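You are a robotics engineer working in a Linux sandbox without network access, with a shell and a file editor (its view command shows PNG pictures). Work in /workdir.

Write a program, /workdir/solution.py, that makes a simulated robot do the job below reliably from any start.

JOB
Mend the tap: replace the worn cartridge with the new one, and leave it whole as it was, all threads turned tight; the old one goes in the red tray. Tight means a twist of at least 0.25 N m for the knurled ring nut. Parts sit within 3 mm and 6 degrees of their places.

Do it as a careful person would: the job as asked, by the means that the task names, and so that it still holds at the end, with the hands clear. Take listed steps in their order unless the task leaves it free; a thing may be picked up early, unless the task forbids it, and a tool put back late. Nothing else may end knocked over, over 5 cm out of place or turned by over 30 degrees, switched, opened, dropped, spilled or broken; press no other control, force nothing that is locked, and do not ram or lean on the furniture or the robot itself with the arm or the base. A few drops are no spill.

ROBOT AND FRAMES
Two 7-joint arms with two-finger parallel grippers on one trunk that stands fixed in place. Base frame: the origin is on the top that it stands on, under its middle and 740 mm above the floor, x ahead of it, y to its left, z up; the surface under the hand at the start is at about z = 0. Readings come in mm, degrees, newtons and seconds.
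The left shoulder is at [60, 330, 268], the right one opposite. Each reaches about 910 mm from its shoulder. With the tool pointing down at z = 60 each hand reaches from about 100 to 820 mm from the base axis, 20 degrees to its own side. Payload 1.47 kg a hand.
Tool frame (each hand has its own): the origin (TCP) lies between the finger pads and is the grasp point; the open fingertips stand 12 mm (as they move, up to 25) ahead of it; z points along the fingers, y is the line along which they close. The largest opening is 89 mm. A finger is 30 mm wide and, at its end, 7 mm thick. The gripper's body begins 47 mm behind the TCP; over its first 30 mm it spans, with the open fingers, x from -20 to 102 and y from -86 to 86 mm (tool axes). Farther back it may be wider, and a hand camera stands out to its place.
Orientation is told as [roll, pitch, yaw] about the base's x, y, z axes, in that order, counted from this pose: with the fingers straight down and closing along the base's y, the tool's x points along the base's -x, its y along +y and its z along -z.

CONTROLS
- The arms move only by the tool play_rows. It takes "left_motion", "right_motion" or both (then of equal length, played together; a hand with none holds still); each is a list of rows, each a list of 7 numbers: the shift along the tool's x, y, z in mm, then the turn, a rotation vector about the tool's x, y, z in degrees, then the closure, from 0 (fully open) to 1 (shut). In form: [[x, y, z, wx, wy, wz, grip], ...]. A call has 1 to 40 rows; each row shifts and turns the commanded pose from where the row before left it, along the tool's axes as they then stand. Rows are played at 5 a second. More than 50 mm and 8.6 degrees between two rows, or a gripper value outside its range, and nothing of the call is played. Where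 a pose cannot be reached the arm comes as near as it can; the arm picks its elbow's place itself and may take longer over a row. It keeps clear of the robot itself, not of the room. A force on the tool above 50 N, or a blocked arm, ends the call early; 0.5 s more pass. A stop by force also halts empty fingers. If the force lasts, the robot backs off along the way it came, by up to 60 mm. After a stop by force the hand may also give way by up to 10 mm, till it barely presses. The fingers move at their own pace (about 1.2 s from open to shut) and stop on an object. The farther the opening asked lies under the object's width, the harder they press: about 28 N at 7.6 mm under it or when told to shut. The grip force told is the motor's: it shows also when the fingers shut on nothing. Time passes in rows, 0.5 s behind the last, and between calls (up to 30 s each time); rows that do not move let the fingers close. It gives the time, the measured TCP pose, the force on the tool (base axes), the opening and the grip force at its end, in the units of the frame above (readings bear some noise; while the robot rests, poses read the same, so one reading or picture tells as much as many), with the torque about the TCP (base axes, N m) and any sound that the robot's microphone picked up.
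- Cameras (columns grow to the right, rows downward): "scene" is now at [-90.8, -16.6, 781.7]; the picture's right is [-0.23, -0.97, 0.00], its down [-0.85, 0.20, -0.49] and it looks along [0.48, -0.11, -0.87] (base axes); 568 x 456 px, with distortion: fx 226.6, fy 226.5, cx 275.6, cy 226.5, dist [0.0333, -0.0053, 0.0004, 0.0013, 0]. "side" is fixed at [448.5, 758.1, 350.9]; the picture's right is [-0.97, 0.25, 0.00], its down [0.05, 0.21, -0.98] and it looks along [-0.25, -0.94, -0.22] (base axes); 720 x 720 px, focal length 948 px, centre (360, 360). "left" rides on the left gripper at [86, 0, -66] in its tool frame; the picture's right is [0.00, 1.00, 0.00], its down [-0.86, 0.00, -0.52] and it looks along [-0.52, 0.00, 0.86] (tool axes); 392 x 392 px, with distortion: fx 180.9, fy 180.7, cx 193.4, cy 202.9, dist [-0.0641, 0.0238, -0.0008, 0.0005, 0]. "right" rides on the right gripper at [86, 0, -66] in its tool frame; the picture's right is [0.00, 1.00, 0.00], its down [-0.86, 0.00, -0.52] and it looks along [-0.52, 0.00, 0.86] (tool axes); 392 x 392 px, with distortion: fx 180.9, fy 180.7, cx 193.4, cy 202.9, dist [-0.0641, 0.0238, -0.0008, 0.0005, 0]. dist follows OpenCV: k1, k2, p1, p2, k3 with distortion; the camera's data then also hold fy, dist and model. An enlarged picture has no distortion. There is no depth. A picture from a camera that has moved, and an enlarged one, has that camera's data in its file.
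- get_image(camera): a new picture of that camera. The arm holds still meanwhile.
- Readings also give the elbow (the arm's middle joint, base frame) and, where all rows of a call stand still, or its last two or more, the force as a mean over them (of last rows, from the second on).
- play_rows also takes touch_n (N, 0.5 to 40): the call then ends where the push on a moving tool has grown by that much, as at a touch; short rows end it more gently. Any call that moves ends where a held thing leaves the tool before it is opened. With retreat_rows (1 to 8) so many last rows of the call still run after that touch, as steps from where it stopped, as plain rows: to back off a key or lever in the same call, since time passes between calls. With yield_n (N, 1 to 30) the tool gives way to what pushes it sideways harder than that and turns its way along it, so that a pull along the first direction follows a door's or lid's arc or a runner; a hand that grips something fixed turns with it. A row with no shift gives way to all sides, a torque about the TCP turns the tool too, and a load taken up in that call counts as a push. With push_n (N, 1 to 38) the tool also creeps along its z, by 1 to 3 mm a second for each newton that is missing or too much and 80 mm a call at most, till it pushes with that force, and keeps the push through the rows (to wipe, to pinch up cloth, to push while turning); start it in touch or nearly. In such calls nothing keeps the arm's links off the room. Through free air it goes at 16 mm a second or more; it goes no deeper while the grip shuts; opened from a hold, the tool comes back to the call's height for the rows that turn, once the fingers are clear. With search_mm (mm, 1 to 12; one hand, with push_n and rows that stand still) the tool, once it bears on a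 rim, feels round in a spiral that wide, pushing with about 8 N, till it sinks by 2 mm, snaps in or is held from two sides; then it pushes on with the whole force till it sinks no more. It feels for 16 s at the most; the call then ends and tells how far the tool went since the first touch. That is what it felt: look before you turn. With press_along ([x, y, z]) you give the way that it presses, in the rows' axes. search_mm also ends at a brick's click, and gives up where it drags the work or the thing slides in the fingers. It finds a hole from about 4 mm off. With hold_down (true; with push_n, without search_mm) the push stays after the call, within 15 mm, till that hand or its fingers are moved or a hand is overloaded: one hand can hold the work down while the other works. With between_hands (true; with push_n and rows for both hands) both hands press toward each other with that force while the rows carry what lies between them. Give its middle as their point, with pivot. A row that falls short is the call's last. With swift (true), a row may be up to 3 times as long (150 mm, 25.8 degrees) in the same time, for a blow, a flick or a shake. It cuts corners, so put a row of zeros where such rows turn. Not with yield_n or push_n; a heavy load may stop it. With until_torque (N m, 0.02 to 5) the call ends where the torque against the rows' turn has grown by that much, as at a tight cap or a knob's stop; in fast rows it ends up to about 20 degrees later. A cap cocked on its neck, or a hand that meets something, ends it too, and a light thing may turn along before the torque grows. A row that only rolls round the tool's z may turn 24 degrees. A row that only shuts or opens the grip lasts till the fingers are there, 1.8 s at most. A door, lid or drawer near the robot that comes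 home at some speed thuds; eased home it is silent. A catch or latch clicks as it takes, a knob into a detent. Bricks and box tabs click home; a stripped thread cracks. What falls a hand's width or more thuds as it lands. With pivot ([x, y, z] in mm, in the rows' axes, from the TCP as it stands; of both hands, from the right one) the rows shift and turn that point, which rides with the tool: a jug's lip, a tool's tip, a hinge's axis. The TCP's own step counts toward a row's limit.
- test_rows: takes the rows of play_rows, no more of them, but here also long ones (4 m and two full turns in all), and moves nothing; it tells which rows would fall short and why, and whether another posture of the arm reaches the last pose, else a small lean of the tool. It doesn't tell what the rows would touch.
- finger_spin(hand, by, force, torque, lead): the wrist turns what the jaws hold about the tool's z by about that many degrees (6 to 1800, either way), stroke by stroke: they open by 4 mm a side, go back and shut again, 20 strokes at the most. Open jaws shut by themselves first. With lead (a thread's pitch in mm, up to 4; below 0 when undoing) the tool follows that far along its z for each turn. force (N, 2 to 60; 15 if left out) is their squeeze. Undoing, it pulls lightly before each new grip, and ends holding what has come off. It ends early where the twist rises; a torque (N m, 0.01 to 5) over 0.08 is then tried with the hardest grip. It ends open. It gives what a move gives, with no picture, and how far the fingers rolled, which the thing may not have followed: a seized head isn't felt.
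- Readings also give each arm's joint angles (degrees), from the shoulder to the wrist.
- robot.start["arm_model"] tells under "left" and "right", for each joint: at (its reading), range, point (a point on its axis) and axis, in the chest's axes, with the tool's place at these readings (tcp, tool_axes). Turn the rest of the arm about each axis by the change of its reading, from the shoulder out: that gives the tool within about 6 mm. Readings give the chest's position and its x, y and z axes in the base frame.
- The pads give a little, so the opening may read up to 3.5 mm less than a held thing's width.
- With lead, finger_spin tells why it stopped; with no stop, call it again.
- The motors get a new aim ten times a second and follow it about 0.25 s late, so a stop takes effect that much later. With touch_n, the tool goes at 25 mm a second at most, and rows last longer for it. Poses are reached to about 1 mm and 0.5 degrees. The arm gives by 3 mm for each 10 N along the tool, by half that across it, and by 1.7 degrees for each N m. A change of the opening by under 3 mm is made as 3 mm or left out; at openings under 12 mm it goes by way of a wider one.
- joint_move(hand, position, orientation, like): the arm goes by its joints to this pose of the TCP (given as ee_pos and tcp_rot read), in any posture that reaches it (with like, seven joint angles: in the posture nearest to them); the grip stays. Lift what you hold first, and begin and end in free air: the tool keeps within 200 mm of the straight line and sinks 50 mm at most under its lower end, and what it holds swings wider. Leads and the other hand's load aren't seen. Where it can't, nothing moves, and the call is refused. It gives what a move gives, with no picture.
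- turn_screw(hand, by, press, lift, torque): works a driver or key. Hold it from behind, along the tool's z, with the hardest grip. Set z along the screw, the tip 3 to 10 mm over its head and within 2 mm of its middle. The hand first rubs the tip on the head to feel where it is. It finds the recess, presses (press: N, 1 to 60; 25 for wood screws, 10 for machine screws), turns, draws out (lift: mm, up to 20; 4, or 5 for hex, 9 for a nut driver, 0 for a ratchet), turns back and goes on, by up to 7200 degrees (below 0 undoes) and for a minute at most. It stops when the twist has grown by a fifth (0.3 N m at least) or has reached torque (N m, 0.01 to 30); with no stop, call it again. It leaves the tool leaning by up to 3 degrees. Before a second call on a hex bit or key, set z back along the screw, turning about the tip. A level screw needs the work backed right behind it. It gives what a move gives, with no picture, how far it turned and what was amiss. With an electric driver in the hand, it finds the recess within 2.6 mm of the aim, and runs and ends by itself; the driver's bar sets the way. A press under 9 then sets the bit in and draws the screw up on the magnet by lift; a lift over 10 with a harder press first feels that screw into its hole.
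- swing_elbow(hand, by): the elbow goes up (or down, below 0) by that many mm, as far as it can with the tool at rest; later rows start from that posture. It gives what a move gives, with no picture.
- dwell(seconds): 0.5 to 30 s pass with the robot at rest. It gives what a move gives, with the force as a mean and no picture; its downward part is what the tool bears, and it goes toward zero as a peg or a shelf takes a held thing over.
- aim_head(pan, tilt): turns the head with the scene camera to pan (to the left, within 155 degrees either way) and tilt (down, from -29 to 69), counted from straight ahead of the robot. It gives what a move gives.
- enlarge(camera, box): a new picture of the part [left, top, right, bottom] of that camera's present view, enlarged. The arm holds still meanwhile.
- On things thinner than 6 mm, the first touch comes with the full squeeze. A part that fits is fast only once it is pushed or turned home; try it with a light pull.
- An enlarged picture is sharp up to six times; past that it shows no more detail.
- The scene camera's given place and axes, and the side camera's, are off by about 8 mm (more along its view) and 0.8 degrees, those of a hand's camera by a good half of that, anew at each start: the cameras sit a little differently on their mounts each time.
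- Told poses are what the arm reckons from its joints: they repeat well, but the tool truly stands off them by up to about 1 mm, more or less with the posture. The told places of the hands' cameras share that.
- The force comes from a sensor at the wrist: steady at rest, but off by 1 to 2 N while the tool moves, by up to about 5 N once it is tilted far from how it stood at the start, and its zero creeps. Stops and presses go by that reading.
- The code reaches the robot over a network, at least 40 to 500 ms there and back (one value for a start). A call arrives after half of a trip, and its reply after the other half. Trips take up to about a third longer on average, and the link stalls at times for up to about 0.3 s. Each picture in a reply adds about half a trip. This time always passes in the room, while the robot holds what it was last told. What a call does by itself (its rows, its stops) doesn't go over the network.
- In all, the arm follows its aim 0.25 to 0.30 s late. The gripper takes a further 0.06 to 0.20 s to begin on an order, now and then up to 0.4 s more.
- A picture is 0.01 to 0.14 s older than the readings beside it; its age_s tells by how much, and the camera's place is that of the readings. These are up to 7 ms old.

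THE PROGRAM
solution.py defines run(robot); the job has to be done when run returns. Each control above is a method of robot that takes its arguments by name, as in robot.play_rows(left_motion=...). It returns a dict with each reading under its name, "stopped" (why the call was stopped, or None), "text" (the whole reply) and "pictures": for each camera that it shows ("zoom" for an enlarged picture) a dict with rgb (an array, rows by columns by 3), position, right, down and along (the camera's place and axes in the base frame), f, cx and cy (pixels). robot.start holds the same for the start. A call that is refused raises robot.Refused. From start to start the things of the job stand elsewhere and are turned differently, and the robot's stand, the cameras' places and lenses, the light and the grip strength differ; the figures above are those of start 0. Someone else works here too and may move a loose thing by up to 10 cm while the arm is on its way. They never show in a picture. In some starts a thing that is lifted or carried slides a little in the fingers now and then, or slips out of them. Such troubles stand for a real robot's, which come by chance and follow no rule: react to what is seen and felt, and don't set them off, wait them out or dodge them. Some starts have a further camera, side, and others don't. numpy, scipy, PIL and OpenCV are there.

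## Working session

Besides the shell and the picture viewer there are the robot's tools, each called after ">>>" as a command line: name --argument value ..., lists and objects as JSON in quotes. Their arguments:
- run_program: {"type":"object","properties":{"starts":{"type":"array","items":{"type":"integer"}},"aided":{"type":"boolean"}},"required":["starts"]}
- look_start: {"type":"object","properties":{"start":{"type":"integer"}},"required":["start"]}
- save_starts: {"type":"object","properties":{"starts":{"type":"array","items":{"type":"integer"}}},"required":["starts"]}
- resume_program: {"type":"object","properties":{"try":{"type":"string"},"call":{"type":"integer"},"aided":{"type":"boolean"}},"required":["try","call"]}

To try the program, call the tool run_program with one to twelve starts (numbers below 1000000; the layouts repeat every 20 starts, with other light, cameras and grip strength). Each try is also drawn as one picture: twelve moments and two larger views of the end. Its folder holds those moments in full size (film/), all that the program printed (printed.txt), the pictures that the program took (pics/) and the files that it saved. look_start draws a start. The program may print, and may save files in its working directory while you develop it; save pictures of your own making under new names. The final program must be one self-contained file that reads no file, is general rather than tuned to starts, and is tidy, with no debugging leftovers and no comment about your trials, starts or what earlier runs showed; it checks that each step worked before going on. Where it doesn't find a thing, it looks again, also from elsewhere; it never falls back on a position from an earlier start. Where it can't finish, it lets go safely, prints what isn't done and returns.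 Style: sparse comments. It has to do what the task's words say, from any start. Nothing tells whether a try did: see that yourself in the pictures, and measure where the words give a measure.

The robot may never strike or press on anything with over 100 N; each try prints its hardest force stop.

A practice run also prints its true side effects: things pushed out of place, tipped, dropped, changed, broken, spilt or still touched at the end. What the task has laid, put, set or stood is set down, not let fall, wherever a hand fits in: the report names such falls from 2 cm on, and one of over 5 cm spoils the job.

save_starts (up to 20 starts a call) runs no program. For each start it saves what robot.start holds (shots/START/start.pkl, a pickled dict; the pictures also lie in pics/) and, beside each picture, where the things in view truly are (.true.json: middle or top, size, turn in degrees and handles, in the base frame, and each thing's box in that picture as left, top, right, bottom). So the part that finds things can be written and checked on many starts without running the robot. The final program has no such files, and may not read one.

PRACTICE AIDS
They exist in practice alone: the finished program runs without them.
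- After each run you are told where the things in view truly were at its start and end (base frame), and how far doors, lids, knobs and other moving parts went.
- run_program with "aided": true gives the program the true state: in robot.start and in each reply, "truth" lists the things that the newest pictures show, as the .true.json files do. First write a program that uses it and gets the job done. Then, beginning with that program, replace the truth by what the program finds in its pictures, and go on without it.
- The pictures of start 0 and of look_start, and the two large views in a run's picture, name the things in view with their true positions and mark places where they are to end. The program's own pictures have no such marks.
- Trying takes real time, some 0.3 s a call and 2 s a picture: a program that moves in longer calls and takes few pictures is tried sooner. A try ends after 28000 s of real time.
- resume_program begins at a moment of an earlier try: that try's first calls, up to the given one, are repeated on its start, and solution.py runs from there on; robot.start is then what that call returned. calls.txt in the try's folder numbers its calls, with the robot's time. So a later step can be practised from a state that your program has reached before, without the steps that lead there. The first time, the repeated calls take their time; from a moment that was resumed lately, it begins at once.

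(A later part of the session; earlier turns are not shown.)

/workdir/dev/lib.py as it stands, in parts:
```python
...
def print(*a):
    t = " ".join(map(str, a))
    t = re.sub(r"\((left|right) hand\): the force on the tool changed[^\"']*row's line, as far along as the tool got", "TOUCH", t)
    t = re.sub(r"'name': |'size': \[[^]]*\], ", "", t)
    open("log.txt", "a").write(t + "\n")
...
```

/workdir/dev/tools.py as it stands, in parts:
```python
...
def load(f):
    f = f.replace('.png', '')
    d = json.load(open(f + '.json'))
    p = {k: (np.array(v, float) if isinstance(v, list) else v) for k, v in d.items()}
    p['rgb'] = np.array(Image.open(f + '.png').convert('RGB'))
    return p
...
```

View /workdir/start0/pics/000_scene.png

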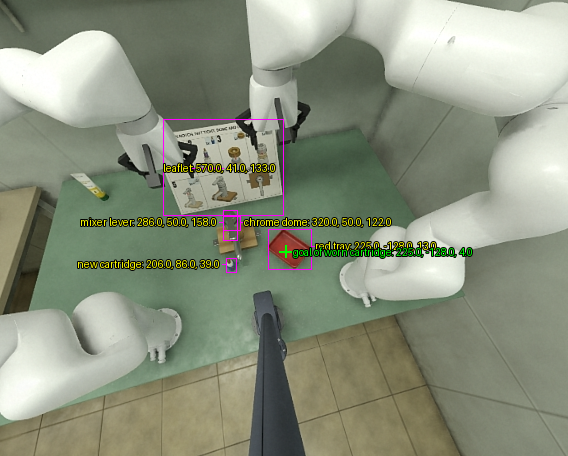

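View /workdir/start0/pics/000_side.png

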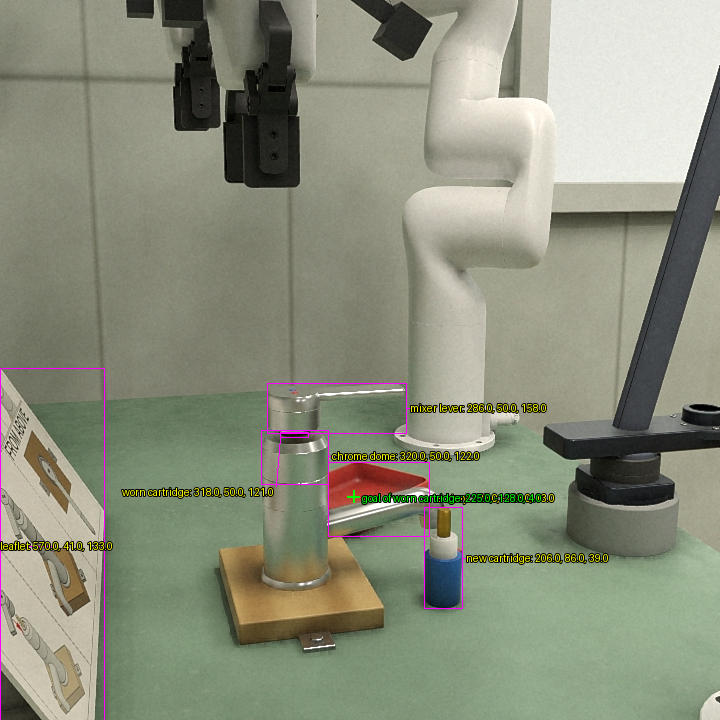

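```bash
cd /workdir; cat lm.py; ls runs; python3 -c "
import pickle,glob
for r in sorted(glob.glob('runs/016_*')):
    L=pickle.load(open(r+'/log.pkl','rb')); print(r,len(L))
print([x['tag'] for x in L])
"; cat runs/016_start*/log.txt | head -150 | cut -c1-260
```

```text
import sys,pickle,re
from PIL import Image, ImageDraw
# lm.py size cols key regex runs...
sz,cols,key,rx=int(sys.argv[1]),int(sys.argv[2]),sys.argv[3],sys.argv[4]
ims=[]
for run in sys.argv[5:]:
    L=pickle.load(open(run+'/log.pkl','rb'))
    for i,r in enumerate(L):
        if re.search(rx,f"{i}:{r['tag']}"):
            for k in key.split(','):
                if k in r: ims.append((f"{run[5:]} {i} {r['tag']}",r[k]['rgb']))
cols=min(cols,len(ims))
W=Image.new('RGB',(sz*cols,sz*((len(ims)+cols-1)//cols))); d=ImageDraw.Draw(W)
for k,(t,a) in enumerate(ims):
    im=Image.fromarray(a); s=sz/max(im.size)
    W.paste(im.resize((int(im.width*s),int(im.height*s)),Image.LANCZOS),(sz*(k%cols),sz*(k//cols)))
    d.text((sz*(k%cols)+3,sz*(k//cols)+3),t,fill=(255,255,0))
W.save('/tmp/a.png'); print(len(ims))
002_start2
003_start1
004_start1
005_start1
006_start1
007_start1
008_start1
009_start1
010_start1
011_start12
011_start15
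011_start2
011_start8
012_start12
012_start15
012_start2
012_start8
013_start2
014_start0
014_start1
014_start10
014_start3
014_start4
014_start5
014_start6
014_start7
014_start8
014_start9
015_start3
015_start8
016_start11
016_start13
016_start14
016_start16
016_start17
016_start18
016_start19
016_start20
016_start21
016_start23
016_start27
016_start8
017_start11
runs/016_start11 48
runs/016_start13 48
runs/016_start14 37
runs/016_start16 48
runs/016_start17 49
runs/016_start18 48
runs/016_start19 19
runs/016_start20 48
runs/016_start21 21
runs/016_start23 19
runs/016_start27 24
runs/016_start8 48
['survey1', 'survey2', 'cal', 'cal', 'cal', 'cal', 'cal', 'before mixer lever', 'seated mixer lever', 'held mixer lever', 'held mixer lever', 'put mixer lever', 'before chrome dome', 'seated chrome dome', 'held chrome dome', 'held chrome dome', 'put chrome dome', 'before nut', 'held knurled ring nut', 'held knurled ring nut', 'put knurled ring nut', 'before old', 'seated old', 'tray', 'held worn cartridge', 'held worn cartridge', 'put worn cartridge', 'over new', 'fetch new cartridge', 'at new cartridge', 'gripped new cartridge', 'held new', 'new in', 'fetch knurled ring nut', 'at knurled ring nut', 'gripped knurled ring nut', 'held nut', 'nut on', 'fetch chrome dome', 'at chrome dome', 'gripped chrome dome', 'held chrome dome', 'on chrome dome', 'fetch mixer lever', 'at mixer lever', 'gripped mixer lever', 'held mixer lever', 'on mixer lever']
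R park: t=5.7 pos=[ 469.5 -410.7  329.6] rpy=[  0.   -0.1 -40. ] cz=330.0 F=[ 0.1 -0.1  0.1] T=[0.01 0.01 0.  ] w=0.0 gf=22.7  
[  16.   -13.4  -23.8  113.    -5.5   79.2 -146.2] [46.0, -356.0, 563.9]
yaw0 {'yaw': np.float64(0.09999999999998721)} [  75.6  -42.8  -42.5  124.6  -27.4   89.7 -138.1]
  elbow 84 -> 56 [  67.4  -30.2  -17.8  126.7   -8.8   82.5 -107.1] [-0.2 -0.5  0. ]
  elbow -85 -> -51 [ 29.1 -32.6  16.4 146.9   9.7  64.8 111.1] [ 0.1 -0.2 -0.1]
grip mixer lever: t=43.2 pos=[269.9  99.9 166.7] rpy=[   0.     0.  -179.9] cz=167.0 F=[-0.1  0.   0.7] T=[0.03 0.   0.01] w=41.6 gf=26.9  
pull mixer lever k=4 peak=15.5 moved=8.4: t=50.2 pos=[270.7  99.5 175.1] rpy=[   0.    -0.1 -179.9] cz=176.0 F=[-2.3  1.4 -2. ] T=[0.   0.04 0.  ] w=41.6 gf=27.0  ['heard: pop']
mixer lever spot (array([190., -80.,  23.]), 120, 35.41154273188013)
mixer lever: in hand [ 0.2 -0.4 22.7] yaw 180 tilt 0
mixer lever: in hand [ 0.25 -0.61 22.2 ] yaw 180 tilt 0 41.6
  down at 24.3 expected 23
   {'mixer lever', 'centre': [175.0, -53.0, 14.0], 'yaw': -150.0, 'tilt': 0, 'foot_top_z': [0.0, 27.0]}
grip chrome dome: t=78.7 pos=[271.5  99.8 131.3] rpy=[  0.1  -0.3 179.8] cz=131.0 F=[-0.2 -0.1  0.6] T=[ 0.02 -0.04  0.01] w=50.5 gf=27.4  
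pull chrome dome k=4 peak=16.2 moved=8.7: t=85.6 pos=[272.7  98.6 140. ] rpy=[  0.   -0.3 179.8] cz=140.0 F=[-0.9  1.3 -0.2] T=[ 0.02 -0.02 -0.01] w=50.8 gf=26.6  ['heard: pop']
chrome dome spot (array([ 190., -180.,   26.]), 90, 41.51115823679848)
chrome dome: in hand [-1.7 -0.1 26.4] yaw -180 tilt 0
chrome dome: in hand [-1.5  0.4 27.3] yaw -180 tilt 0 50.8
  down at 26.5 expected 26
   {'chrome dome', 'centre': [190.0, -178.0, 17.0], 'yaw': 180.0, 'tilt': 0, 'foot_top_z': [0.0, 33.0]}
undo 0 [-0.3  0.4 -0.1] [-0.08  0.03  0.05] [0.  0.7 2. ] [ 2.  -2.1 -4.8] 0.0 44.8 70.0 [109.0, 127.0] False
undo 1 [0.1 0.  0.2] [-0.16 -0.02 -0.01] [0.5 0.3 2.4] [ 2.6 -3.5 -5.7] 0.1 45.1 70.0 [109.0, 127.0] False
undo 2 [ 0.2 -0.1  0.1] [-0.12 -0.01  0.04] [-0.6  1.1  0.8] [ 1.  -1.6 -3.9] 0.0 44.0 70.0 [109.0, 127.0] False
undo 3 [-1.9  2.1  2.5] [-0.09 -0.06 -0.01] [0.6 0.2 0. ] [ 2.2 -1.6 -5.2] 0.0 44.8 70.0 [109.0, 127.0] False
undo 4 [-0.1  0.   0.4] [-0.09 -0.08  0.  ] [ 0.4 -0.4  0.3] [ 2.1 -2.3 -4.8] 0.0 44.8 70.0 [109.0, 127.0] False
undo 5 [ 0.6 -3.  -0.2] [-0.02 -0.04 -0.03] [2.8 2.  2. ] [ 5.9 -1.1 -5.7] 0.0 44.0 151.0 [112.0, 130.0] False
undo 6 [0.  0.1 0.3] [-0.12 -0.09  0.  ] [-0.3  1.4  3.1] [ 0.5  0.4 -0.8] 1.6 44.8 -49.0 [114.0, 132.0] False
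knurled ring nut spot (array([ 470., -180.,   24.]), 150, 34.469290917943276)
knurled ring nut: in hand [-0.49 -0.9  21.1 ] yaw -171 tilt 0
!!short: t=227.1 pos=[ 468.3 -180.4   32.9] rpy=[ -0.3   0.1 149.8] cz=38.0 F=[-0.5  0.7 -0.2] T=[-0.09 -0.07  0.02] w=44.8 gf=27.5  
[ 35.8  51.7  22.7  76.5 -21.7  56.1  32.7] [259.1, 161.0, 412.1]
!!short2: t=228.6 pos=[ 468.5 -180.8   33.8] rpy=[ -0.2   0.1 149.8] cz=38.0 F=[-0.3  0.7 -0.4] T=[-0.1  -0.06  0.01] w=44.8 gf=27.4  
knurled ring nut: in hand [-0.83 -0.44 20.8 ] yaw -172 tilt 0 44.8
  down at 24.3 expected 24
   {'knurled ring nut', 'centre': [468.0, -180.0, 9.0], 'yaw': -112.0, 'tilt': 0, 'foot_top_z': [0.0, 18.0]}
  elbow -73 -> -49 [  29.   -31.3   16.7  149.5   10.1   60.9 -134.4] [ 1.5  0.8 -0.8]
pull old k=5 peak=7.9 moved=8.6: t=255.2 pos=[271.3 100.8 156.9] rpy=[0.1 0.1 7.2] cz=159.8 F=[-0.7  0.2 -7.2] T=[-0.14 -0.07  0.  ] w=21.6 gf=28.0  
worn cartridge: in hand [ 0.69 -0.57 66.9 ] yaw -8 tilt 1
worn cartridge: in hand [ 0.86 -0.47 66.4 ] yaw -8 tilt 1 21.6
  down at 70.6 expected 71
   {'worn cartridge', 'centre': [341.0, -124.0, 43.0], 'yaw': 22.0, 'tilt': 0, 'foot_top_z': [4.0, 82.0]}
new cartridge yaw 130 room 29
new cartridge: in hand [ 0.85  0.17 67.  ] yaw -56 tilt 0 21.9 28.4
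new cartridge: in hand [ 0.64  0.41 66.8 ] yaw -56 tilt 0 21.9
touch new: t=297.9 pos=[270.8 100.  180.4] rpy=[ 0.2  0.  56.4] cz=180.4 F=[ 0.8 -0.3 -1.9] T=[-0.09 -0.09  0.01] w=21.9 gf=28.0  ["stopped in row 9 TOUCH"]
push new k=24 peak=24.1 moved=-31.4: t=330.5 pos=[270.7 100.3 149. ] rpy=[-0.3  0.1 56.3] cz=135.4 F=[-4.   5.2 24.1] T=[0.09 0.09 0.  ] w=21.9 gf=27.8  
{'new cartridge', 'centre': [268.0, 100.0, 121.0], 'yaw': -90.0, 'tilt': 0, 'foot_top_z': [82.0, 160.0]}
knurled ring nut yaw 130 room 48
!!short: t=342.5 pos=[ 466.4 -181.3   86.4] rpy=[  0.1   0.  129.8] cz=84.0 F=[-0.6  0.2  0.8] T=[-0.03 -0.11 -0.01] w=63.7 gf=0.0  
[46.4 44.7  7.4 76.  -5.9 59.6  4.4] [223.2, 149.0, 440.0]
!!short2: t=344.0 pos=[ 466.4 -180.5   85.5] rpy=[  0.1   0.  129.8] cz=84.0 F=[-0.3  0.4  0.4] T=[-0.05 -0.07  0.  ] w=63.7 gf=0.1  
knurled ring nut: in hand [ 0.49 -0.11 25.9 ] yaw -152 tilt 0 44.0 27.1
knurled ring nut: in hand [ 0.86 -0.05 26.  ] yaw -151 tilt 0 44.0
touch nut: t=366.9 pos=[269.8  99.7 138.5] rpy=[   0.     0.  -147.7] cz=138.5 F=[ 0.  -0.2  0.6] T=[-0.01 -0.06  0.01] w=43.5 gf=27.2  ["stopped in row 20 TOUCH"]
do up 0 [3.3 0.4 0.7] [ 0.   -0.07  0.03] [270.5 100.1 138. ] -80 43.5 None False
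do up 1 [4.8 4.3 3. ] [ 0.   -0.07  0.05] [271.1 100.9 138.1] -79 44.8 None False
do up 2 [5.  0.4 1.3] [0.11 0.   0.06] [271.  100.7 138.3] -80 44.8 None False
do up 3 [6.  2.2 1.5] [0.27 0.11 0.01] [270.8 100.6 137.8] -80 43.5 None False
do up 4 [4.5 2.1 1.9] [ 0.   -0.01  0.05] [270.9 100.4 138.2] -79 44.8 None False
do up 5 [4.4 1.7 2.3] [-0.02 -0.11  0.02] [270.7 100.4 138.2] -79 45.1 None False
do up 6 [ 0.9 -1.5 -0.1] [-0.11  0.03 -0.42] [270.3 100.1 139. ] -37 43.5 stopped in row 8 (left hand): the torque grew by the amount asked; the commanded pose is now the measured one False
   snug [-0.03  0.14  0.07] -36.2
   snug [-0.05  0.03  0.4 ] -36.9
{'knurled ring nut', 'centre': [270.0, 100.0, 117.0], 'yaw': -24.0, 'tilt': 0, 'foot_top_z': [108.0, 126.0]}
chrome dome yaw 100 room 39
!!short: t=471.3 pos=[ 194.5 -179.3   85.8] rpy=[  0.1  -0.1 101.2] cz=86.0 F=[-0.1  0.1  0.6] T=[-0.02 -0.01 -0.01] w=70.5 gf=0.0  
[ 69.3  21.4   6.3 114.   -3.1  44.9  -1.5] [110.0, 182.0, 522.0]
!!short2: t=472.8 pos=[ 194.6 -179.3   86.2] rpy=[  0.1  -0.1 101.2] cz=86.0 F=[-0.3  0.2  0.7] T=[-0.03 -0.06  0.  ] w=70.5 gf=0.1  
chrome dome: in hand [-2.43 -0.02 26.3 ] yaw 169 tilt 0 52.4 27.0
chrome dome: in hand [-1.9 -0.3 26.6] yaw 169 tilt 0 52.4
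touch chrome dome: t=493.5 pos=[270.4 100.2 152. ] rpy=[   0.1   -0.1 -179. ] cz=152.0 F=[ 0.7 -0.1  0.4] T=[ 0.01 -0.06  0.  ] w=52.4 gf=27.1  ["stopped in row 17 TOUCH"]
push chrome dome k=3 peak=1.6 moved=-7.2: t=498.7 pos=[271.2 100.1 144.8] rpy=[   0.1   -0.1 -179. ] cz=144.8 F=[0.8 0.2 1. ] T=[-0.05 -0.06  0.01] w=52.4 gf=27.1  
tips: t=506.3 pos=[269.9  99.8 164.5] rpy=[   0.1   -0.1 -179. ] cz=164.5 F=[-0.3  0.3  1.4] T=[-0.05 -0.03  0.  ] w=25.9 gf=0.1  ["stopped in row 8 TOUCH"]
press chrome dome k=14 peak=29.9 moved=-1.3: t=526.4 pos=[270.1 100.1 163.2] rpy=[   0.4    0.8 -179. ] cz=150.3 F=[-6.   5.7 30.5] T=[0.38 0.16 0.  ] w=23.2 gf=2.9  ['heard: snap']
{'chrome dome', 'centre': [270.0, 100.0, 122.0], 'yaw': -101.0, 'tilt': 0, 'foot_top_z': [105.0, 138.0]}
mixer lever yaw 120.0 room 47
mixer lever: in hand [-0.95 -0.73 24.5 ] yaw -179 tilt 0 41.6 27.1
mixer lever: in hand [-0.51 -0.31 24.5 ] yaw -180 tilt 0 41.6
touch mixer lever: t=551.8 pos=[270.4  99.5 169.9] rpy=[ -0.1   0.  178.7] cz=169.9 F=[-0.2  0.4  1. ] T=[-0.05 -0.06  0.01] w=41.6 gf=26.5  ["stopped in row 11 TOUCH"]
push mixer lever k=3 peak=15.4 moved=-0.1: t=557.0 pos=[270.8  99.2 169.8] rpy=[  0.    0.2 178.7] cz=162.7 F=[-2.5  4.1 14.9] T=[0.05 0.02 0.  ] w=41.6 gf=26.9  
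tips: t=564.5 pos=[270.2 100.3 197.9] rpy=[ -0.2   0.  178.7] cz=197.9 F=[-0.2  0.4  1.2] T=[-0.03 -0.02  0.  ] w=12.4 gf=0.0  ["stopped in row 7 TOUCH"]
press mixer lever k=7 peak=25.0 moved=-1.4: t=575.5 pos=[270.2 100.3 196.5] rpy=[  0.2   0.3 178.9] cz=183.5 F=[-4.4  4.4 25.5] T=[0.35 0.2  0.  ] w=12.4 gf=0.5  ['heard: snap']
{'mixer lever', 'centre': [237.0, 101.0, 158.0], 'yaw': -91.0, 'tilt': 0, 'foot_top_z': [144.0, 171.0]}
R park: t=6.0 pos=[ 470.1 -410.7  329.5] rpy=[ -0.1   0.1 -40. ] cz=330.0 F=[-0.1  0.3 -0.3] T=[-0.04 -0.01  0.  ] w=0.0 gf=21.6  
[  16.2  -13.1  -24.1  112.7   -5.5   79.4 -146.3] [47.0, -356.0, 563.8]
yaw0 {'yaw': np.float64(0.0)} [  61.1  -42.7  -25.4  132.   -17.    88.  -137.6]
  elbow -97 -> -76 [ 20.6 -34.2  23.7 146.6  14.5  65.9 106.9] [ 0.2 -0.3 -0.3]
grip mixer lever: t=45.7 pos=[270.2 100.  167.2] rpy=[   0.1   -0.2 -180. ] cz=167.0 F=[-0.4 -0.2  0.1] T=[ 0.06 -0.06  0.  ] w=41.6 gf=28.0  
pull mixer lever k=2 peak=7.6 moved=5.2: t=50.4 pos=[270.6  99.8 172.4] rpy=[   0.1   -0.1 -180. ] cz=172.4 F=[-0.8  0.4 -0.7] T=[ 0.08 -0.03  0.  ] w=41.6 gf=28.2  ['heard: pop']
mixer lever spot (array([ 410., -120.,   23.]), 180, 37.510323183331224)
mixer lever: in hand [-0.7  0.3 23.3] yaw -180 tilt 0
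mixer lever: in hand [-0.7 -0.7 22.8] yaw -180 tilt 0 41.6
  down at 23.6 expected 23
   {'mixer lever', 'centre': [378.0, -121.0, 14.0], 'yaw': -90.0, 'tilt': 0, 'foot_top_z': [0.0, 27.0]}
grip chrome dome: t=81.7 pos=[269.3 100.1 131.1] rpy=[  -0.2    0.1 -180. ] cz=131.0 F=[-0.5 -0.1  0.4] T=[ 0.03 -0.06  0.  ] w=50.5 gf=28.1  
pull chrome dome k=2 peak=8.3 moved=5.3: t=86.5 pos=[269.7 100.  136.4] rpy=[  -0.2    0.1 -180. ] cz=136.4 F=[-0.3 -0.3 -0.2] T=[ 0.04 -0.04  0.  ] w=50.5 gf=27.3  ['heard: pop']
chrome dome spot (array([510., -80.,  26.]), 90, 34.64021270457727)
chrome dome: in hand [-0.2  0.  25.8] yaw 180 tilt 0
chrome dome: in hand [ 1.5 -0.3 25.9] yaw -180 tilt 0 50.5
  down at 25.8 expected 26
   {'chrome dome', 'centre': [510.0, -81.0, 17.0], 'yaw': -180.0, 'tilt': 0, 'foot_top_z': [0.0, 33.0]}
undo 0 [ 0.2 -0.4  0.1] [ 0.13 -0.04  0.  ] [1.4 4.9 4. ] [ 3.8  1.9 -3.7] 0.0 44.9 70.0 [109.0, 127.0] False
undo 1 [ 1.7 -1.3  0. ] [ 0.04 -0.12  0.04] [0.3 5.6 4.9] [ 4.2  1.7 -4.5] 0.0 45.2 70.0 [109.0, 127.0] False
undo 2 [-0.9  0.4  1.9] [ 0.05 -0.11 -0.04] [3.9 1.  0.5] [ 4.1  1.3 -1.7] 0.0 43.6 70.0 [109.0, 127.0] False
undo 3 [-0.1  0.  -0.1] [ 0.08 -0.02 -0.03] [1.5 4.7 3.2] [ 4.4  1.6 -4.7] 0.0 44.9 70.0 [109.0, 127.0] False
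undo 4 [0.2 0.3 0.2] [ 0.07 -0.07 -0.03] [1.  4.9 3.2] [ 4.2  1.6 -4.6] 0.0 44.9 70.0 [109.0, 127.0] False
undo 5 [-0.3 -0.1  0.3] [ 0.07 -0.07 -0.03] [1.2 4.2 3.6] [ 4.4  1.2 -4.4] 0.0 43.9 154.0 [112.0, 130.0] False
undo 6 [0.1 0.1 0.1] [ 0.06 -0.06 -0.03] [2.6 3.9 3.4] [ 3.6  2.1 -1.6] 0.8 45.2 -46.0 [113.0, 131.0] False
undo 7 [ 0.  -0.2  0.5] [ 0.03 -0.07  0.01] [-0.1 -0.7  0. ] [-0.2 -0.2 -0.9] 1.6 44.9 114.0 [114.0, 132.0] False
knurled ring nut spot (array([ 270., -220.,   24.]), 120, 43.70123693328611)
knurled ring nut: in hand [-0.51  0.62 20.7 ] yaw -8 tilt 0
  elbow 77 -> 24 [56.3 24.9 16.1 89.2 -7.3 67.  13.5] [-1.8 -0.4 -4.6]
!!short: t=248.6 pos=[ 267.4 -220.4   32.4] rpy=[ -0.1  -0.1 119.6] cz=38.0 F=[-0.6 -0.5 -0.3] T=[ 0.06 -0.11  0.02] w=44.9 gf=27.0  
[ 57.4  37.9  13.9  98.6 -12.   45.1  16.6] [168.0, 137.9, 468.2]
!!short2: t=250.2 pos=[ 267.4 -220.4   32.9] rpy=[  0.   -0.1 119.6] cz=38.0 F=[-0.6 -0.6 -0.6] T=[ 0.09 -0.1   0.01] w=44.9 gf=27.4  
knurled ring nut: in hand [-0.55  0.15 19.9 ] yaw -8 tilt 0 44.9
  down at 23.1 expected 24
   {'knurled ring nut', 'centre': [267.0, -221.0, 9.0], 'yaw': 22.0, 'tilt': 0, 'foot_top_z': [0.0, 18.0]}
pull old k=5 peak=6.9 moved=8.6: t=276.7 pos=[269.7  99.8 157.9] rpy=[ 0.1 -0.1  7.4] cz=159.8 F=[ 0.3  0.1 -6.5] T=[-0.02 -0.04  0.02] w=21.4 gf=27.6  
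worn cartridge: in hand [-0.96  0.41 66.6 ] yaw -8 tilt 1
worn cartridge: in hand [-0.73 -0.25 67.  ] yaw -8 tilt 1 21.4
  down at 71.4 expected 71
   {'worn cartridge', 'centre': [188.0, -112.0, 43.0], 'yaw': 11.0, 'tilt': 0, 'foot_top_z': [4.0, 82.0]}
new cartridge yaw 130 room 38
new cartridge: in hand [ 1.89  0.15 66.8 ] yaw -151 tilt 0 22.1 28.3
new cartridge: in hand [ 1.41  0.48 66.9 ] yaw -151 tilt 0 22.1
touch new: t=322.0 pos=[268.5 100.3 180.7] rpy=[ -0.1   0.1 151.3] cz=180.7 F=[ 0.  -0.3 -0.9] T=[ 0.05 -0.07  0.02] w=22.1 gf=28.3  ["stopped in row 8 TOUCH"]
push new k=24 peak=25.8 moved=-31.8: t=356.2 pos=[268.8 100.6 148.9] rpy=[ -0.1   0.6 151.3] cz=135.7 F=[-5.2  5.9 25.3] T=[0.28 0.06 0.03] w=22.1 gf=27.9  
{'new cartridge', 'centre': [269.0, 100.0, 121.0], 'yaw': -90.0, 'tilt': 0, 'foot_top_z': [82.0, 160.0]}
knurled ring nut yaw 110 room 52
knurled ring nut: in hand [ 0.85 -0.01 24.3 ] yaw 2 tilt 0 43.9 27.6
knurled ring nut: in hand [-0.37 -0.35 24.2 ] yaw 2 tilt 0 43.9
touch nut: t=392.8 pos=[269.9 100.1 136.9] rpy=[  -0.1    0.  -147.8] cz=136.9 F=[-0.2 -0.8  0.4] T=[ 0.12 -0.02  0.01] w=43.6 gf=27.2  ["stopped in row 19 TOUCH"]
do up 0 [-0.6  1.3  3.6] [ 0.06 -0.1   0.06] [269.9 100.1 136.5] -80 43.6 None False
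do up 1 [-0.8  0.6  2.9] [ 0.1  -0.1   0.05] [269.9 100.2 136.9] -80 44.9 None False
do up 2 [-0.6  0.6  2.9] [ 0.08 -0.06  0.05] [270.  100.1 137.7] -80 45.2 None False
do up 3 [ 2.6 -1.6  0.5] [0.43 0.18 0.06] [270.2 100.2 137. ] -79 43.6 None False
do up 4 [-1.2  0.6  2.9] [ 0.06 -0.19  0.03] [270.1 100.2 137.5] -79 44.9 None False
do up 5 [-0.7  1.7  3.1] [-0.01 -0.12  0.01] [269.9 100.1 138. ] -80 45.2 None False
do up 6 [0.5 0.5 0.6] [ 0.08 -0.11 -0.38] [269.9  99.7 137.7] -37 43.6 stopped in row 9 (left hand): the torque grew by the amount asked; the commanded pose is now the measured one False
   snug [ 0.12 -0.37  0.49] -36.9
{'knurled ring nut', 'centre': [270.0, 100.0, 117.0], 'yaw': 126.0, 'tilt': 0, 'foot_top_z': [108.0, 126.0]}
chrome dome yaw 110 room 27
!!short: t=498.8 pos=[513.1 -77.5  86. ] rpy=[  0.    0.1 110.6] cz=86.0 F=[-0.2 -0.1  0.8] T=[ 0.   -0.04  0.02] w=70.3 gf=0.0  
[ 55.5  36.7 -16.9  91.2  12.5  53.9 -35. ] [194.9, 160.9, 473.0]
!!short2: t=500.3 pos=[512.7 -77.4  85.9] rpy=[  0.    0.  110.6] cz=86.0 F=[-0.4 -0.1  0.5] T=[ 0.   -0.06  0.02] w=70.3 gf=0.0  
chrome dome: in hand [ 2.32  0.63 26.4 ] yaw 159 tilt 0 52.1 27.7
chrome dome: in hand [ 1.3  0.4 27.3] yaw 158 tilt 0 52.1
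touch chrome dome: t=522.5 pos=[270.1 100.1 152. ] rpy=[   0.     0.  -179.5] cz=152.0 F=[-1.4 -0.5  0.7] T=[ 0.11 -0.11  0.01] w=52.1 gf=27.4  ["stopped in row 17 TOUCH"]
push chrome dome k=4 peak=6.4 moved=-8.5: t=529.3 pos=[269.3 100.1 143.5] rpy=[   0.     0.1 -179.5] cz=143.0 F=[-0.5 -0.6 -0.1] T=[ 0.08 -0.09  0.02] w=52.1 gf=27.2  
tips: t=537.0 pos=[270.6  99.6 163.9] rpy=[   0.     0.1 -179.4] cz=163.9 F=[-1.3 -0.6  1.2] T=[ 0.13 -0.16  0.02] w=26.4 gf=0.4  ["stopped in row 8 TOUCH"]
```

```bash
cd /workdir; python3 lm.py 250 8 pic '.' runs/016_start11
```

```text
48
```

View /tmp/a.png

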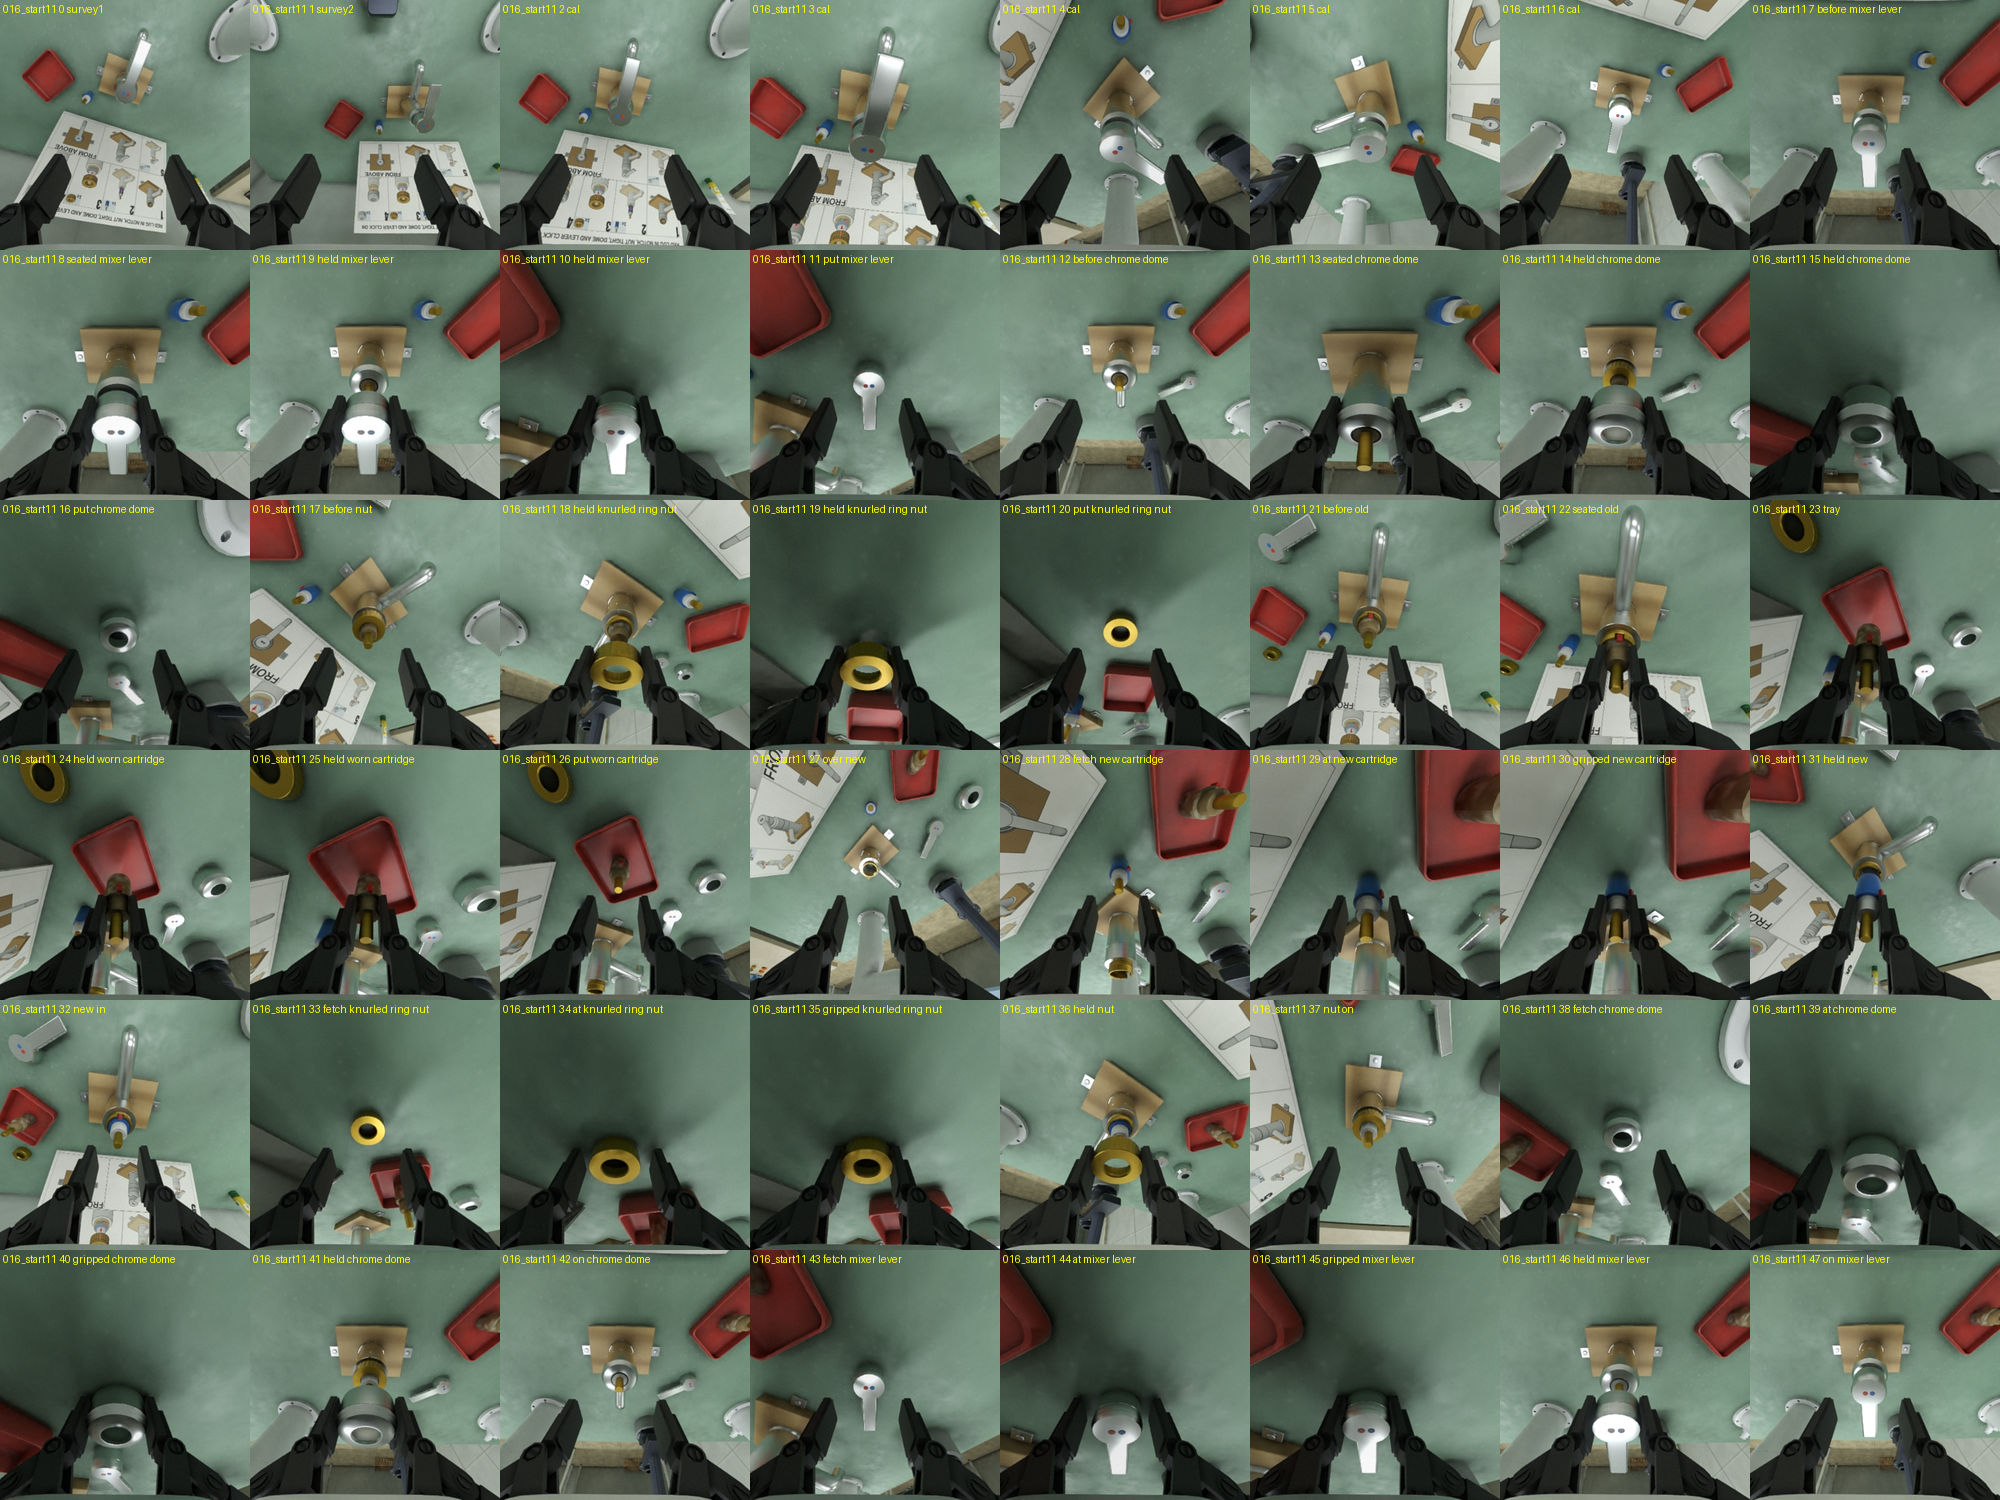

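```bash
cd /workdir; python3 -c "
import pickle,glob
import numpy as np
L=pickle.load(open('runs/016_start11/log.pkl','rb'))
z=L[7]['zoom']; print({k:(v.shape if k=='rgb' else v) for k,v in z.items()})
z=L[7]['pic']; print({k:(v.shape if k=='rgb' else v) for k,v in z.items()})
S=pickle.load(open('shots/3/start.pkl','rb')); print(S.keys()); print([(j['at'],j['range']) for j in S['arm_model']['left']['joints']] if 'joints' in S['arm_model']['left'] else S['arm_model']['left'])
for f in sorted(glob.glob('shots/*/start.pkl')):
    S=pickle.load(open(f,'rb')); print(f,S['left_ee_pos'],S['left_tcp_rot'],S['left_joint angles'][6],S['right_ee_pos'],S['right_tcp_rot'],list(S['pictures']))
"; cat runs/017_start11/log.txt | cut -c1-420 | tail -40; cat dev/e9.py | head -60
```

```text
{'position': array([356.8, 100.5, 280.5]), 'right': array([ 0.0012, -1.    ,  0.0011]), 'down': array([-8.556e-01, -4.000e-04,  5.175e-01]), 'along': array([-0.5175, -0.0015, -0.8556]), 'f': 606.1, 'cx': 195.7, 'cy': 130.0, 'age_s': 0.097, 'rgb': (392, 392, 3)}
{'position': array([356.8, 100.5, 280.6]), 'right': array([ 1.2e-03, -1.0e+00,  5.0e-04]), 'down': array([-8.552e-01, -7.000e-04,  5.182e-01]), 'along': array([-0.5182, -0.001 , -0.8552]), 'f': 180.9, 'cx': 193.4, 'cy': 202.9, 'fy': 180.7, 'dist': array([-0.0641,  0.0238, -0.0008,  0.0005,  0.    ]), 'model': 'radial', 'age_s': 0.12, 'rgb': (392, 392, 3)}
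dict_keys(['stopped', 'text', 't', 'left_ee_pos', 'left_tcp_rot', 'left_contact_force', 'left_ft_torque', 'left_gripper_width', 'left_grasp_force', 'left_joint angles', 'left_elbow', 'right_ee_pos', 'right_tcp_rot', 'right_contact_force', 'right_ft_torque', 'right_gripper_width', 'right_grasp_force', 'right_joint angles', 'right_elbow', 'chest position', 'chest axes', 'head pan, tilt', 'pictures', 'arm_model'])
{'at': [64.22, -59.25, -20.02, 121.74, -18.9, 114.67, -134.48], 'range': [[-175.0, 175.0], [-116.0, 118.0], [-175.0, 175.0], [-3.0, 181.0], [-175.0, 175.0], [-95.0, 178.0], [-175.0, 175.0]], 'point': [[60.0, 330.0, 0.0], [60.0, 330.0, 0.0], [-49.5, 556.7, 149.8], [-22.4, 541.9, 192.2], [192.1, 359.3, 401.9], [192.1, 359.3, 401.9], [245.4, 305.0, 305.0]], 'axis': [[0.0, 0.0, -1.0], [0.9005, 0.4349, 0.0], [0.3738, -0.7739, -0.5113], [0.7699, 0.5663, -0.2943], [-0.6365, 0.6483, -0.4178], [0.7136, 0.7006, 0.0], [-0.0004, 0.0004, 1.0]], 'slides': [False, False, False, False, False, False, False], 'tcp': [245.4, 304.9, 155.2], 'tool_axes': [[-1.0, 0.0, -0.0004], [0.0, 1.0, -0.0004], [0.0004, -0.0004, -1.0]]}
shots/0/start.pkl [359.0, 155.8, 343.7] [0.0, 0.1, 0.1] -137.8 [374.3, -115.5, 383.9] [-0.2, 0.1, 0.2] ['scene', 'right', 'left', 'side']
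shots/1/start.pkl [335.0, 319.0, 363.6] [0.0, 0.0, -0.1] -149.5 [318.6, -35.0, 373.5] [0.0, 0.0, 0.0] ['scene', 'right', 'left', 'side']
shots/10/start.pkl [392.3, 438.4, 325.2] [0.2, 0.1, -0.2] 156.9 [391.2, 16.2, 377.9] [0.0, 0.0, 0.0] ['scene', 'right', 'left', 'side']
shots/11/start.pkl [388.0, 252.5, 337.1] [0.0, -0.1, 0.0] -138.3 [309.6, -80.3, 419.9] [0.1, 0.0, 0.2] ['scene', 'right', 'left', 'side']
shots/12/start.pkl [379.9, 265.4, 300.7] [0.1, -0.2, 0.0] -136.1 [326.6, -329.9, 357.0] [0.0, 0.0, 0.0] ['scene', 'right', 'left', 'side']
shots/13/start.pkl [325.7, 217.6, 427.3] [0.1, 0.0, -0.1] -138.8 [308.2, -85.4, 404.2] [0.0, 0.0, 0.1] ['scene', 'right', 'left', 'side']
shots/14/start.pkl [337.2, 316.2, 381.5] [0.0, -0.1, -0.1] -141.8 [319.3, 26.9, 371.2] [0.0, 0.0, 0.0] ['scene', 'right', 'left', 'side']
shots/15/start.pkl [204.3, 703.5, 369.5] [0.0, -0.1, 0.1] 105.7 [506.5, 12.2, 301.0] [0.0, 0.0, 0.0] ['scene', 'right', 'left', 'side']
shots/16/start.pkl [442.1, 487.1, 355.0] [-0.1, 0.0, 0.0] 150.1 [388.1, 47.3, 361.9] [-0.1, 0.1, 0.0] ['scene', 'right', 'left', 'side']
shots/17/start.pkl [223.7, 229.7, 412.3] [0.1, -0.1, 0.0] -133.1 [391.5, 9.1, 376.2] [0.0, 0.0, 0.0] ['scene', 'right', 'left', 'side']
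shots/18/start.pkl [262.2, 290.8, 407.8] [0.0, 0.0, 0.0] -132.5 [318.4, 34.6, 384.9] [0.0, 0.0, 0.0] ['scene', 'right', 'left', 'side']
shots/19/start.pkl [344.1, 187.6, 423.2] [0.0, 0.1, 0.0] -135.5 [383.8, -79.5, 377.7] [0.0, 0.0, 0.0] ['scene', 'right', 'left', 'side']
shots/2/start.pkl [348.5, 376.1, 364.0] [0.0, 0.0, 0.1] 152.4 [390.7, 33.4, 361.2] [-0.1, 0.0, -0.1] ['scene', 'right', 'left', 'side']
shots/3/start.pkl [245.3, 305.0, 423.2] [0.0, 0.0, 0.0] -134.5 [318.3, 37.6, 365.2] [0.0, 0.0, -0.1] ['scene', 'right', 'left', 'side']
shots/4/start.pkl [345.6, 183.6, 375.7] [0.0, 0.0, 0.0] -137.7 [367.7, -135.1, 408.8] [0.0, 0.0, 0.0] ['scene', 'right', 'left', 'side']
shots/5/start.pkl [343.9, 369.5, 354.4] [0.0, 0.0, 0.0] 155.2 [461.1, 41.6, 300.4] [0.1, 0.0, 0.2] ['scene', 'right', 'left', 'side']
shots/6/start.pkl [467.1, 456.1, 330.2] [0.0, 0.0, 0.0] 158.5 [319.2, -27.9, 376.1] [0.0, 0.0, 0.0] ['scene', 'right', 'left', 'side']
shots/7/start.pkl [320.1, 333.9, 366.6] [0.1, 0.0, 0.0] -145.2 [319.2, 30.2, 378.9] [0.0, 0.1, -0.1] ['scene', 'right', 'left', 'side']
shots/8/start.pkl [338.6, 497.6, 368.9] [0.1, 0.0, -0.1] 141.3 [320.2, 7.0, 404.0] [0.0, 0.0, 0.0] ['scene', 'right', 'left', 'side']
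shots/9/start.pkl [476.4, 425.1, 327.5] [0.0, 0.0, 0.1] 161.0 [383.3, -81.9, 418.2] [0.0, 0.0, 0.0] ['scene', 'right', 'left', 'side']
-263.7 -0.7 [ 0.09 -0.2  -0.14] [-0.17  0.1  -0.31] [3.2 1.5 0.4] 43.5 (-25.0, [108.0, 126.0]) False
-262.7 -0.3 [-0.18  0.29 -0.32] [-0.16  0.42 -0.23] [4.  1.2 0.6] 43.5 (-23.0, [108.0, 126.0]) False
-261.7 -0.2 [0.   0.02 0.04] [ 0.07 -0.16  0.2 ] [4.3 0.6 0.6] 43.5 (-22.0, [108.0, 126.0]) False
before spin: t=532.9 pos=[268.7  99.6 138.8] rpy=[  0.1  -0.1 128.3] cz=139.4 F=[-0.1  0.4  0.3] T=[-0.07 -0.03  0.  ] w=56.4 gf=0.0  
[ 51.1 -24.1  -3.4 156.   -1.7  48.2  -2.6]
spin: t=546.4 pos=[269.8 100.4 138.9] rpy=[  0.   -0.1 123.9] cz=139.4 F=[-0.2  0.4  0.5] T=[-0.05 -0.05  0.01] w=65.1 gf=0.0  ['fingers rolled: 0.0', 'strokes: 2', 'stopped: the twist at the wrist rose to the torque asked for']
[ 51.1 -24.1  -3.6 155.9  -2.   48.2  -6.9] (-27.0, [108.0, 126.0])
t: 546.4
left_ee_pos: [269.8, 100.4, 138.9]
left_tcp_rot: [0.0, -0.1, 123.9]
left_contact_force: [-0.2, 0.4, 0.5]
left_mean force: [-0.13, 0.49, 0.53]
left_ft_torque: [-0.05, -0.05, 0.01]
left_gripper_width: 65.1
left_grasp_force: 0.0
left_joint angles: [51.1, -24.1, -3.6, 155.9, -2.0, 48.2, -6.9]
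left_elbow: [18.1, 387.9, 557.0]
right_ee_pos: [469.4, -409.9, 329.8]
right_tcp_rot: [-0.1, -0.2, -40.0]
right_contact_force: [-0.4, -0.1, 0.1]
right_mean force: [-0.35, -0.12, 0.08]
right_ft_torque: [0.02, -0.06, 0.0]
right_gripper_width: 0.0
right_grasp_force: 22.4
right_joint angles: [15.9, -13.4, -23.7, 113.0, -5.6, 79.2, -146.1]
right_elbow: [45.0, -356.0, 564.2]
chest position: [-0.1, -0.0, 268.0]
chest axes: [[1.0, 0.0, 0.0], [0.0, 1.0, 0.0], [0.0, 0.0, 1.0]]
head pan, tilt: [10.1, 61.9]
fingers rolled: 0.0
strokes: 2
stopped: the twist at the wrist rose to the torque asked for
pulled 3: t=549.8 pos=[269.8 100.5 138.9] rpy=[  0.1  -0.1 123.7] cz=141.9 F=[ 2.4 -2.9 -6.8] T=[ 0.17 -0.32  0.08] w=43.5 gf=27.5  
again: t=551.1 pos=[269.8 100.5 139. ] rpy=[  0.1  -0.1 123.7] cz=141.9 F=[ 2.8 -1.8 -6.3] T=[-0.42  0.23 -0.28] w=43.5 gf=27.5  
opened: t=553.2 pos=[269.8 100.5 139. ] rpy=[  0.1  -0.1 123.6] cz=141.9 F=[-0.1  0.3  0.5] T=[-0.04 -0.02  0.01] w=56.4 gf=0.0  
again: t=554.6 pos=[269.8 100.5 139. ] rpy=[  0.1  -0.1 123.6] cz=141.9 F=[-0.1  0.4  0.5] T=[-0.05 -0.02  0.  ] w=56.4 gf=0.1  
up: t=555.7 pos=[269.9 100.9 199.7] rpy=[  0.1   0.  124.2] cz=198.9 F=[-0.1  0.3  0.5] T=[-0.03 -0.02  0.  ] w=56.4 gf=0.0  
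{'stopped': None, 'text': 'every row is in reach', 'every row is in reach': '', 'truth': [{'new cartridge', 'centre': [268.0, 100.0, 121.0], 'yaw': -90.0, 'tilt': 0, 'foot_top_z': [82.0, 160.0]}, {'knurled ring nut', 'centre': [270.0, 100.0, 117.0], 'yaw': -27.0, 'tilt': 0, 'foot_top_z': [108.0, 126.0]}, {'chrome dome', 'centre': [190.0, -178.0, 17.0], 'yaw': 180.0, 'tilt': 0, 'foot_top_z': [0.0, 33.0]}, {'mixer leve
{'stopped': None, 'text': 'left hand would fall short: row 3 (row 3: joint 1, 7 at its end (1 is at the shoulder); short by 1.0 mm and 93.0 degrees; another posture of the arm reaches the last pose)', 'left hand would fall short': 'row 3 (row 3: joint 1, 7 at its end (1 is at the shoulder); short by 1.0 mm and 93.0 degrees; another posture of the arm reaches the last pose)', 'truth': [{'new cartridge', 'centre': [268
{'stopped': None, 'text': 'left hand would fall short: row 2 (row 2: the arm is stretched; short by 547.0 mm and 0.0 degrees; no clear posture reaches the last pose from here)', 'left hand would fall short': 'row 2 (row 2: the arm is stretched; short by 547.0 mm and 0.0 degrees; no clear posture reaches the last pose from here)', 'truth': [{'new cartridge', 'centre': [268.0, 100.0, 121.0], 'yaw': -90.0, 'tilt': 0, 'f
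def run(robot):
    T = truth(robot.start)
    tap = np.array(T["chrome dome"]["centre"]); tap[2] = 0
    L, R = Hand(robot, "left"), Hand(robot, "right")
    L.go([*L.p[:2], 330], rot(0)); R.go([*R.p[:2], 330], rot(0))
    L.go([300, 600, 330], rot(60)); L.show("via"); print(L.q)
    L.go([20, 780, 330], rot(120))
    L.show("park"); print(L.q, L.r["left_elbow"])
    R.go([330, -300, 330], rot(0)); R.show("R"); print(R.q)
    robot.aim_head(pan=10, tilt=62)
    robot.get_image(camera="scene")
    R.go([250, 0, 330], rot(0))
    robot.get_image(camera="right")
    R.go(tap + [0, 0, 260], rot(0)); R.show("R"); print(R.q)
    rows = [[0, 0, 260 - 132, 0, 0, 0, 0.3], [0, 0, 0, 0, 0, -60, 0.3]] + [[0, 0, 0, 0, 0, 30, 0.3]] * 11
    r = robot.test_rows(right_motion=rows); print(r["text"][:900])
    R.go([200, 0, 300], rot(-90)); robot.get_image(camera="right")
```

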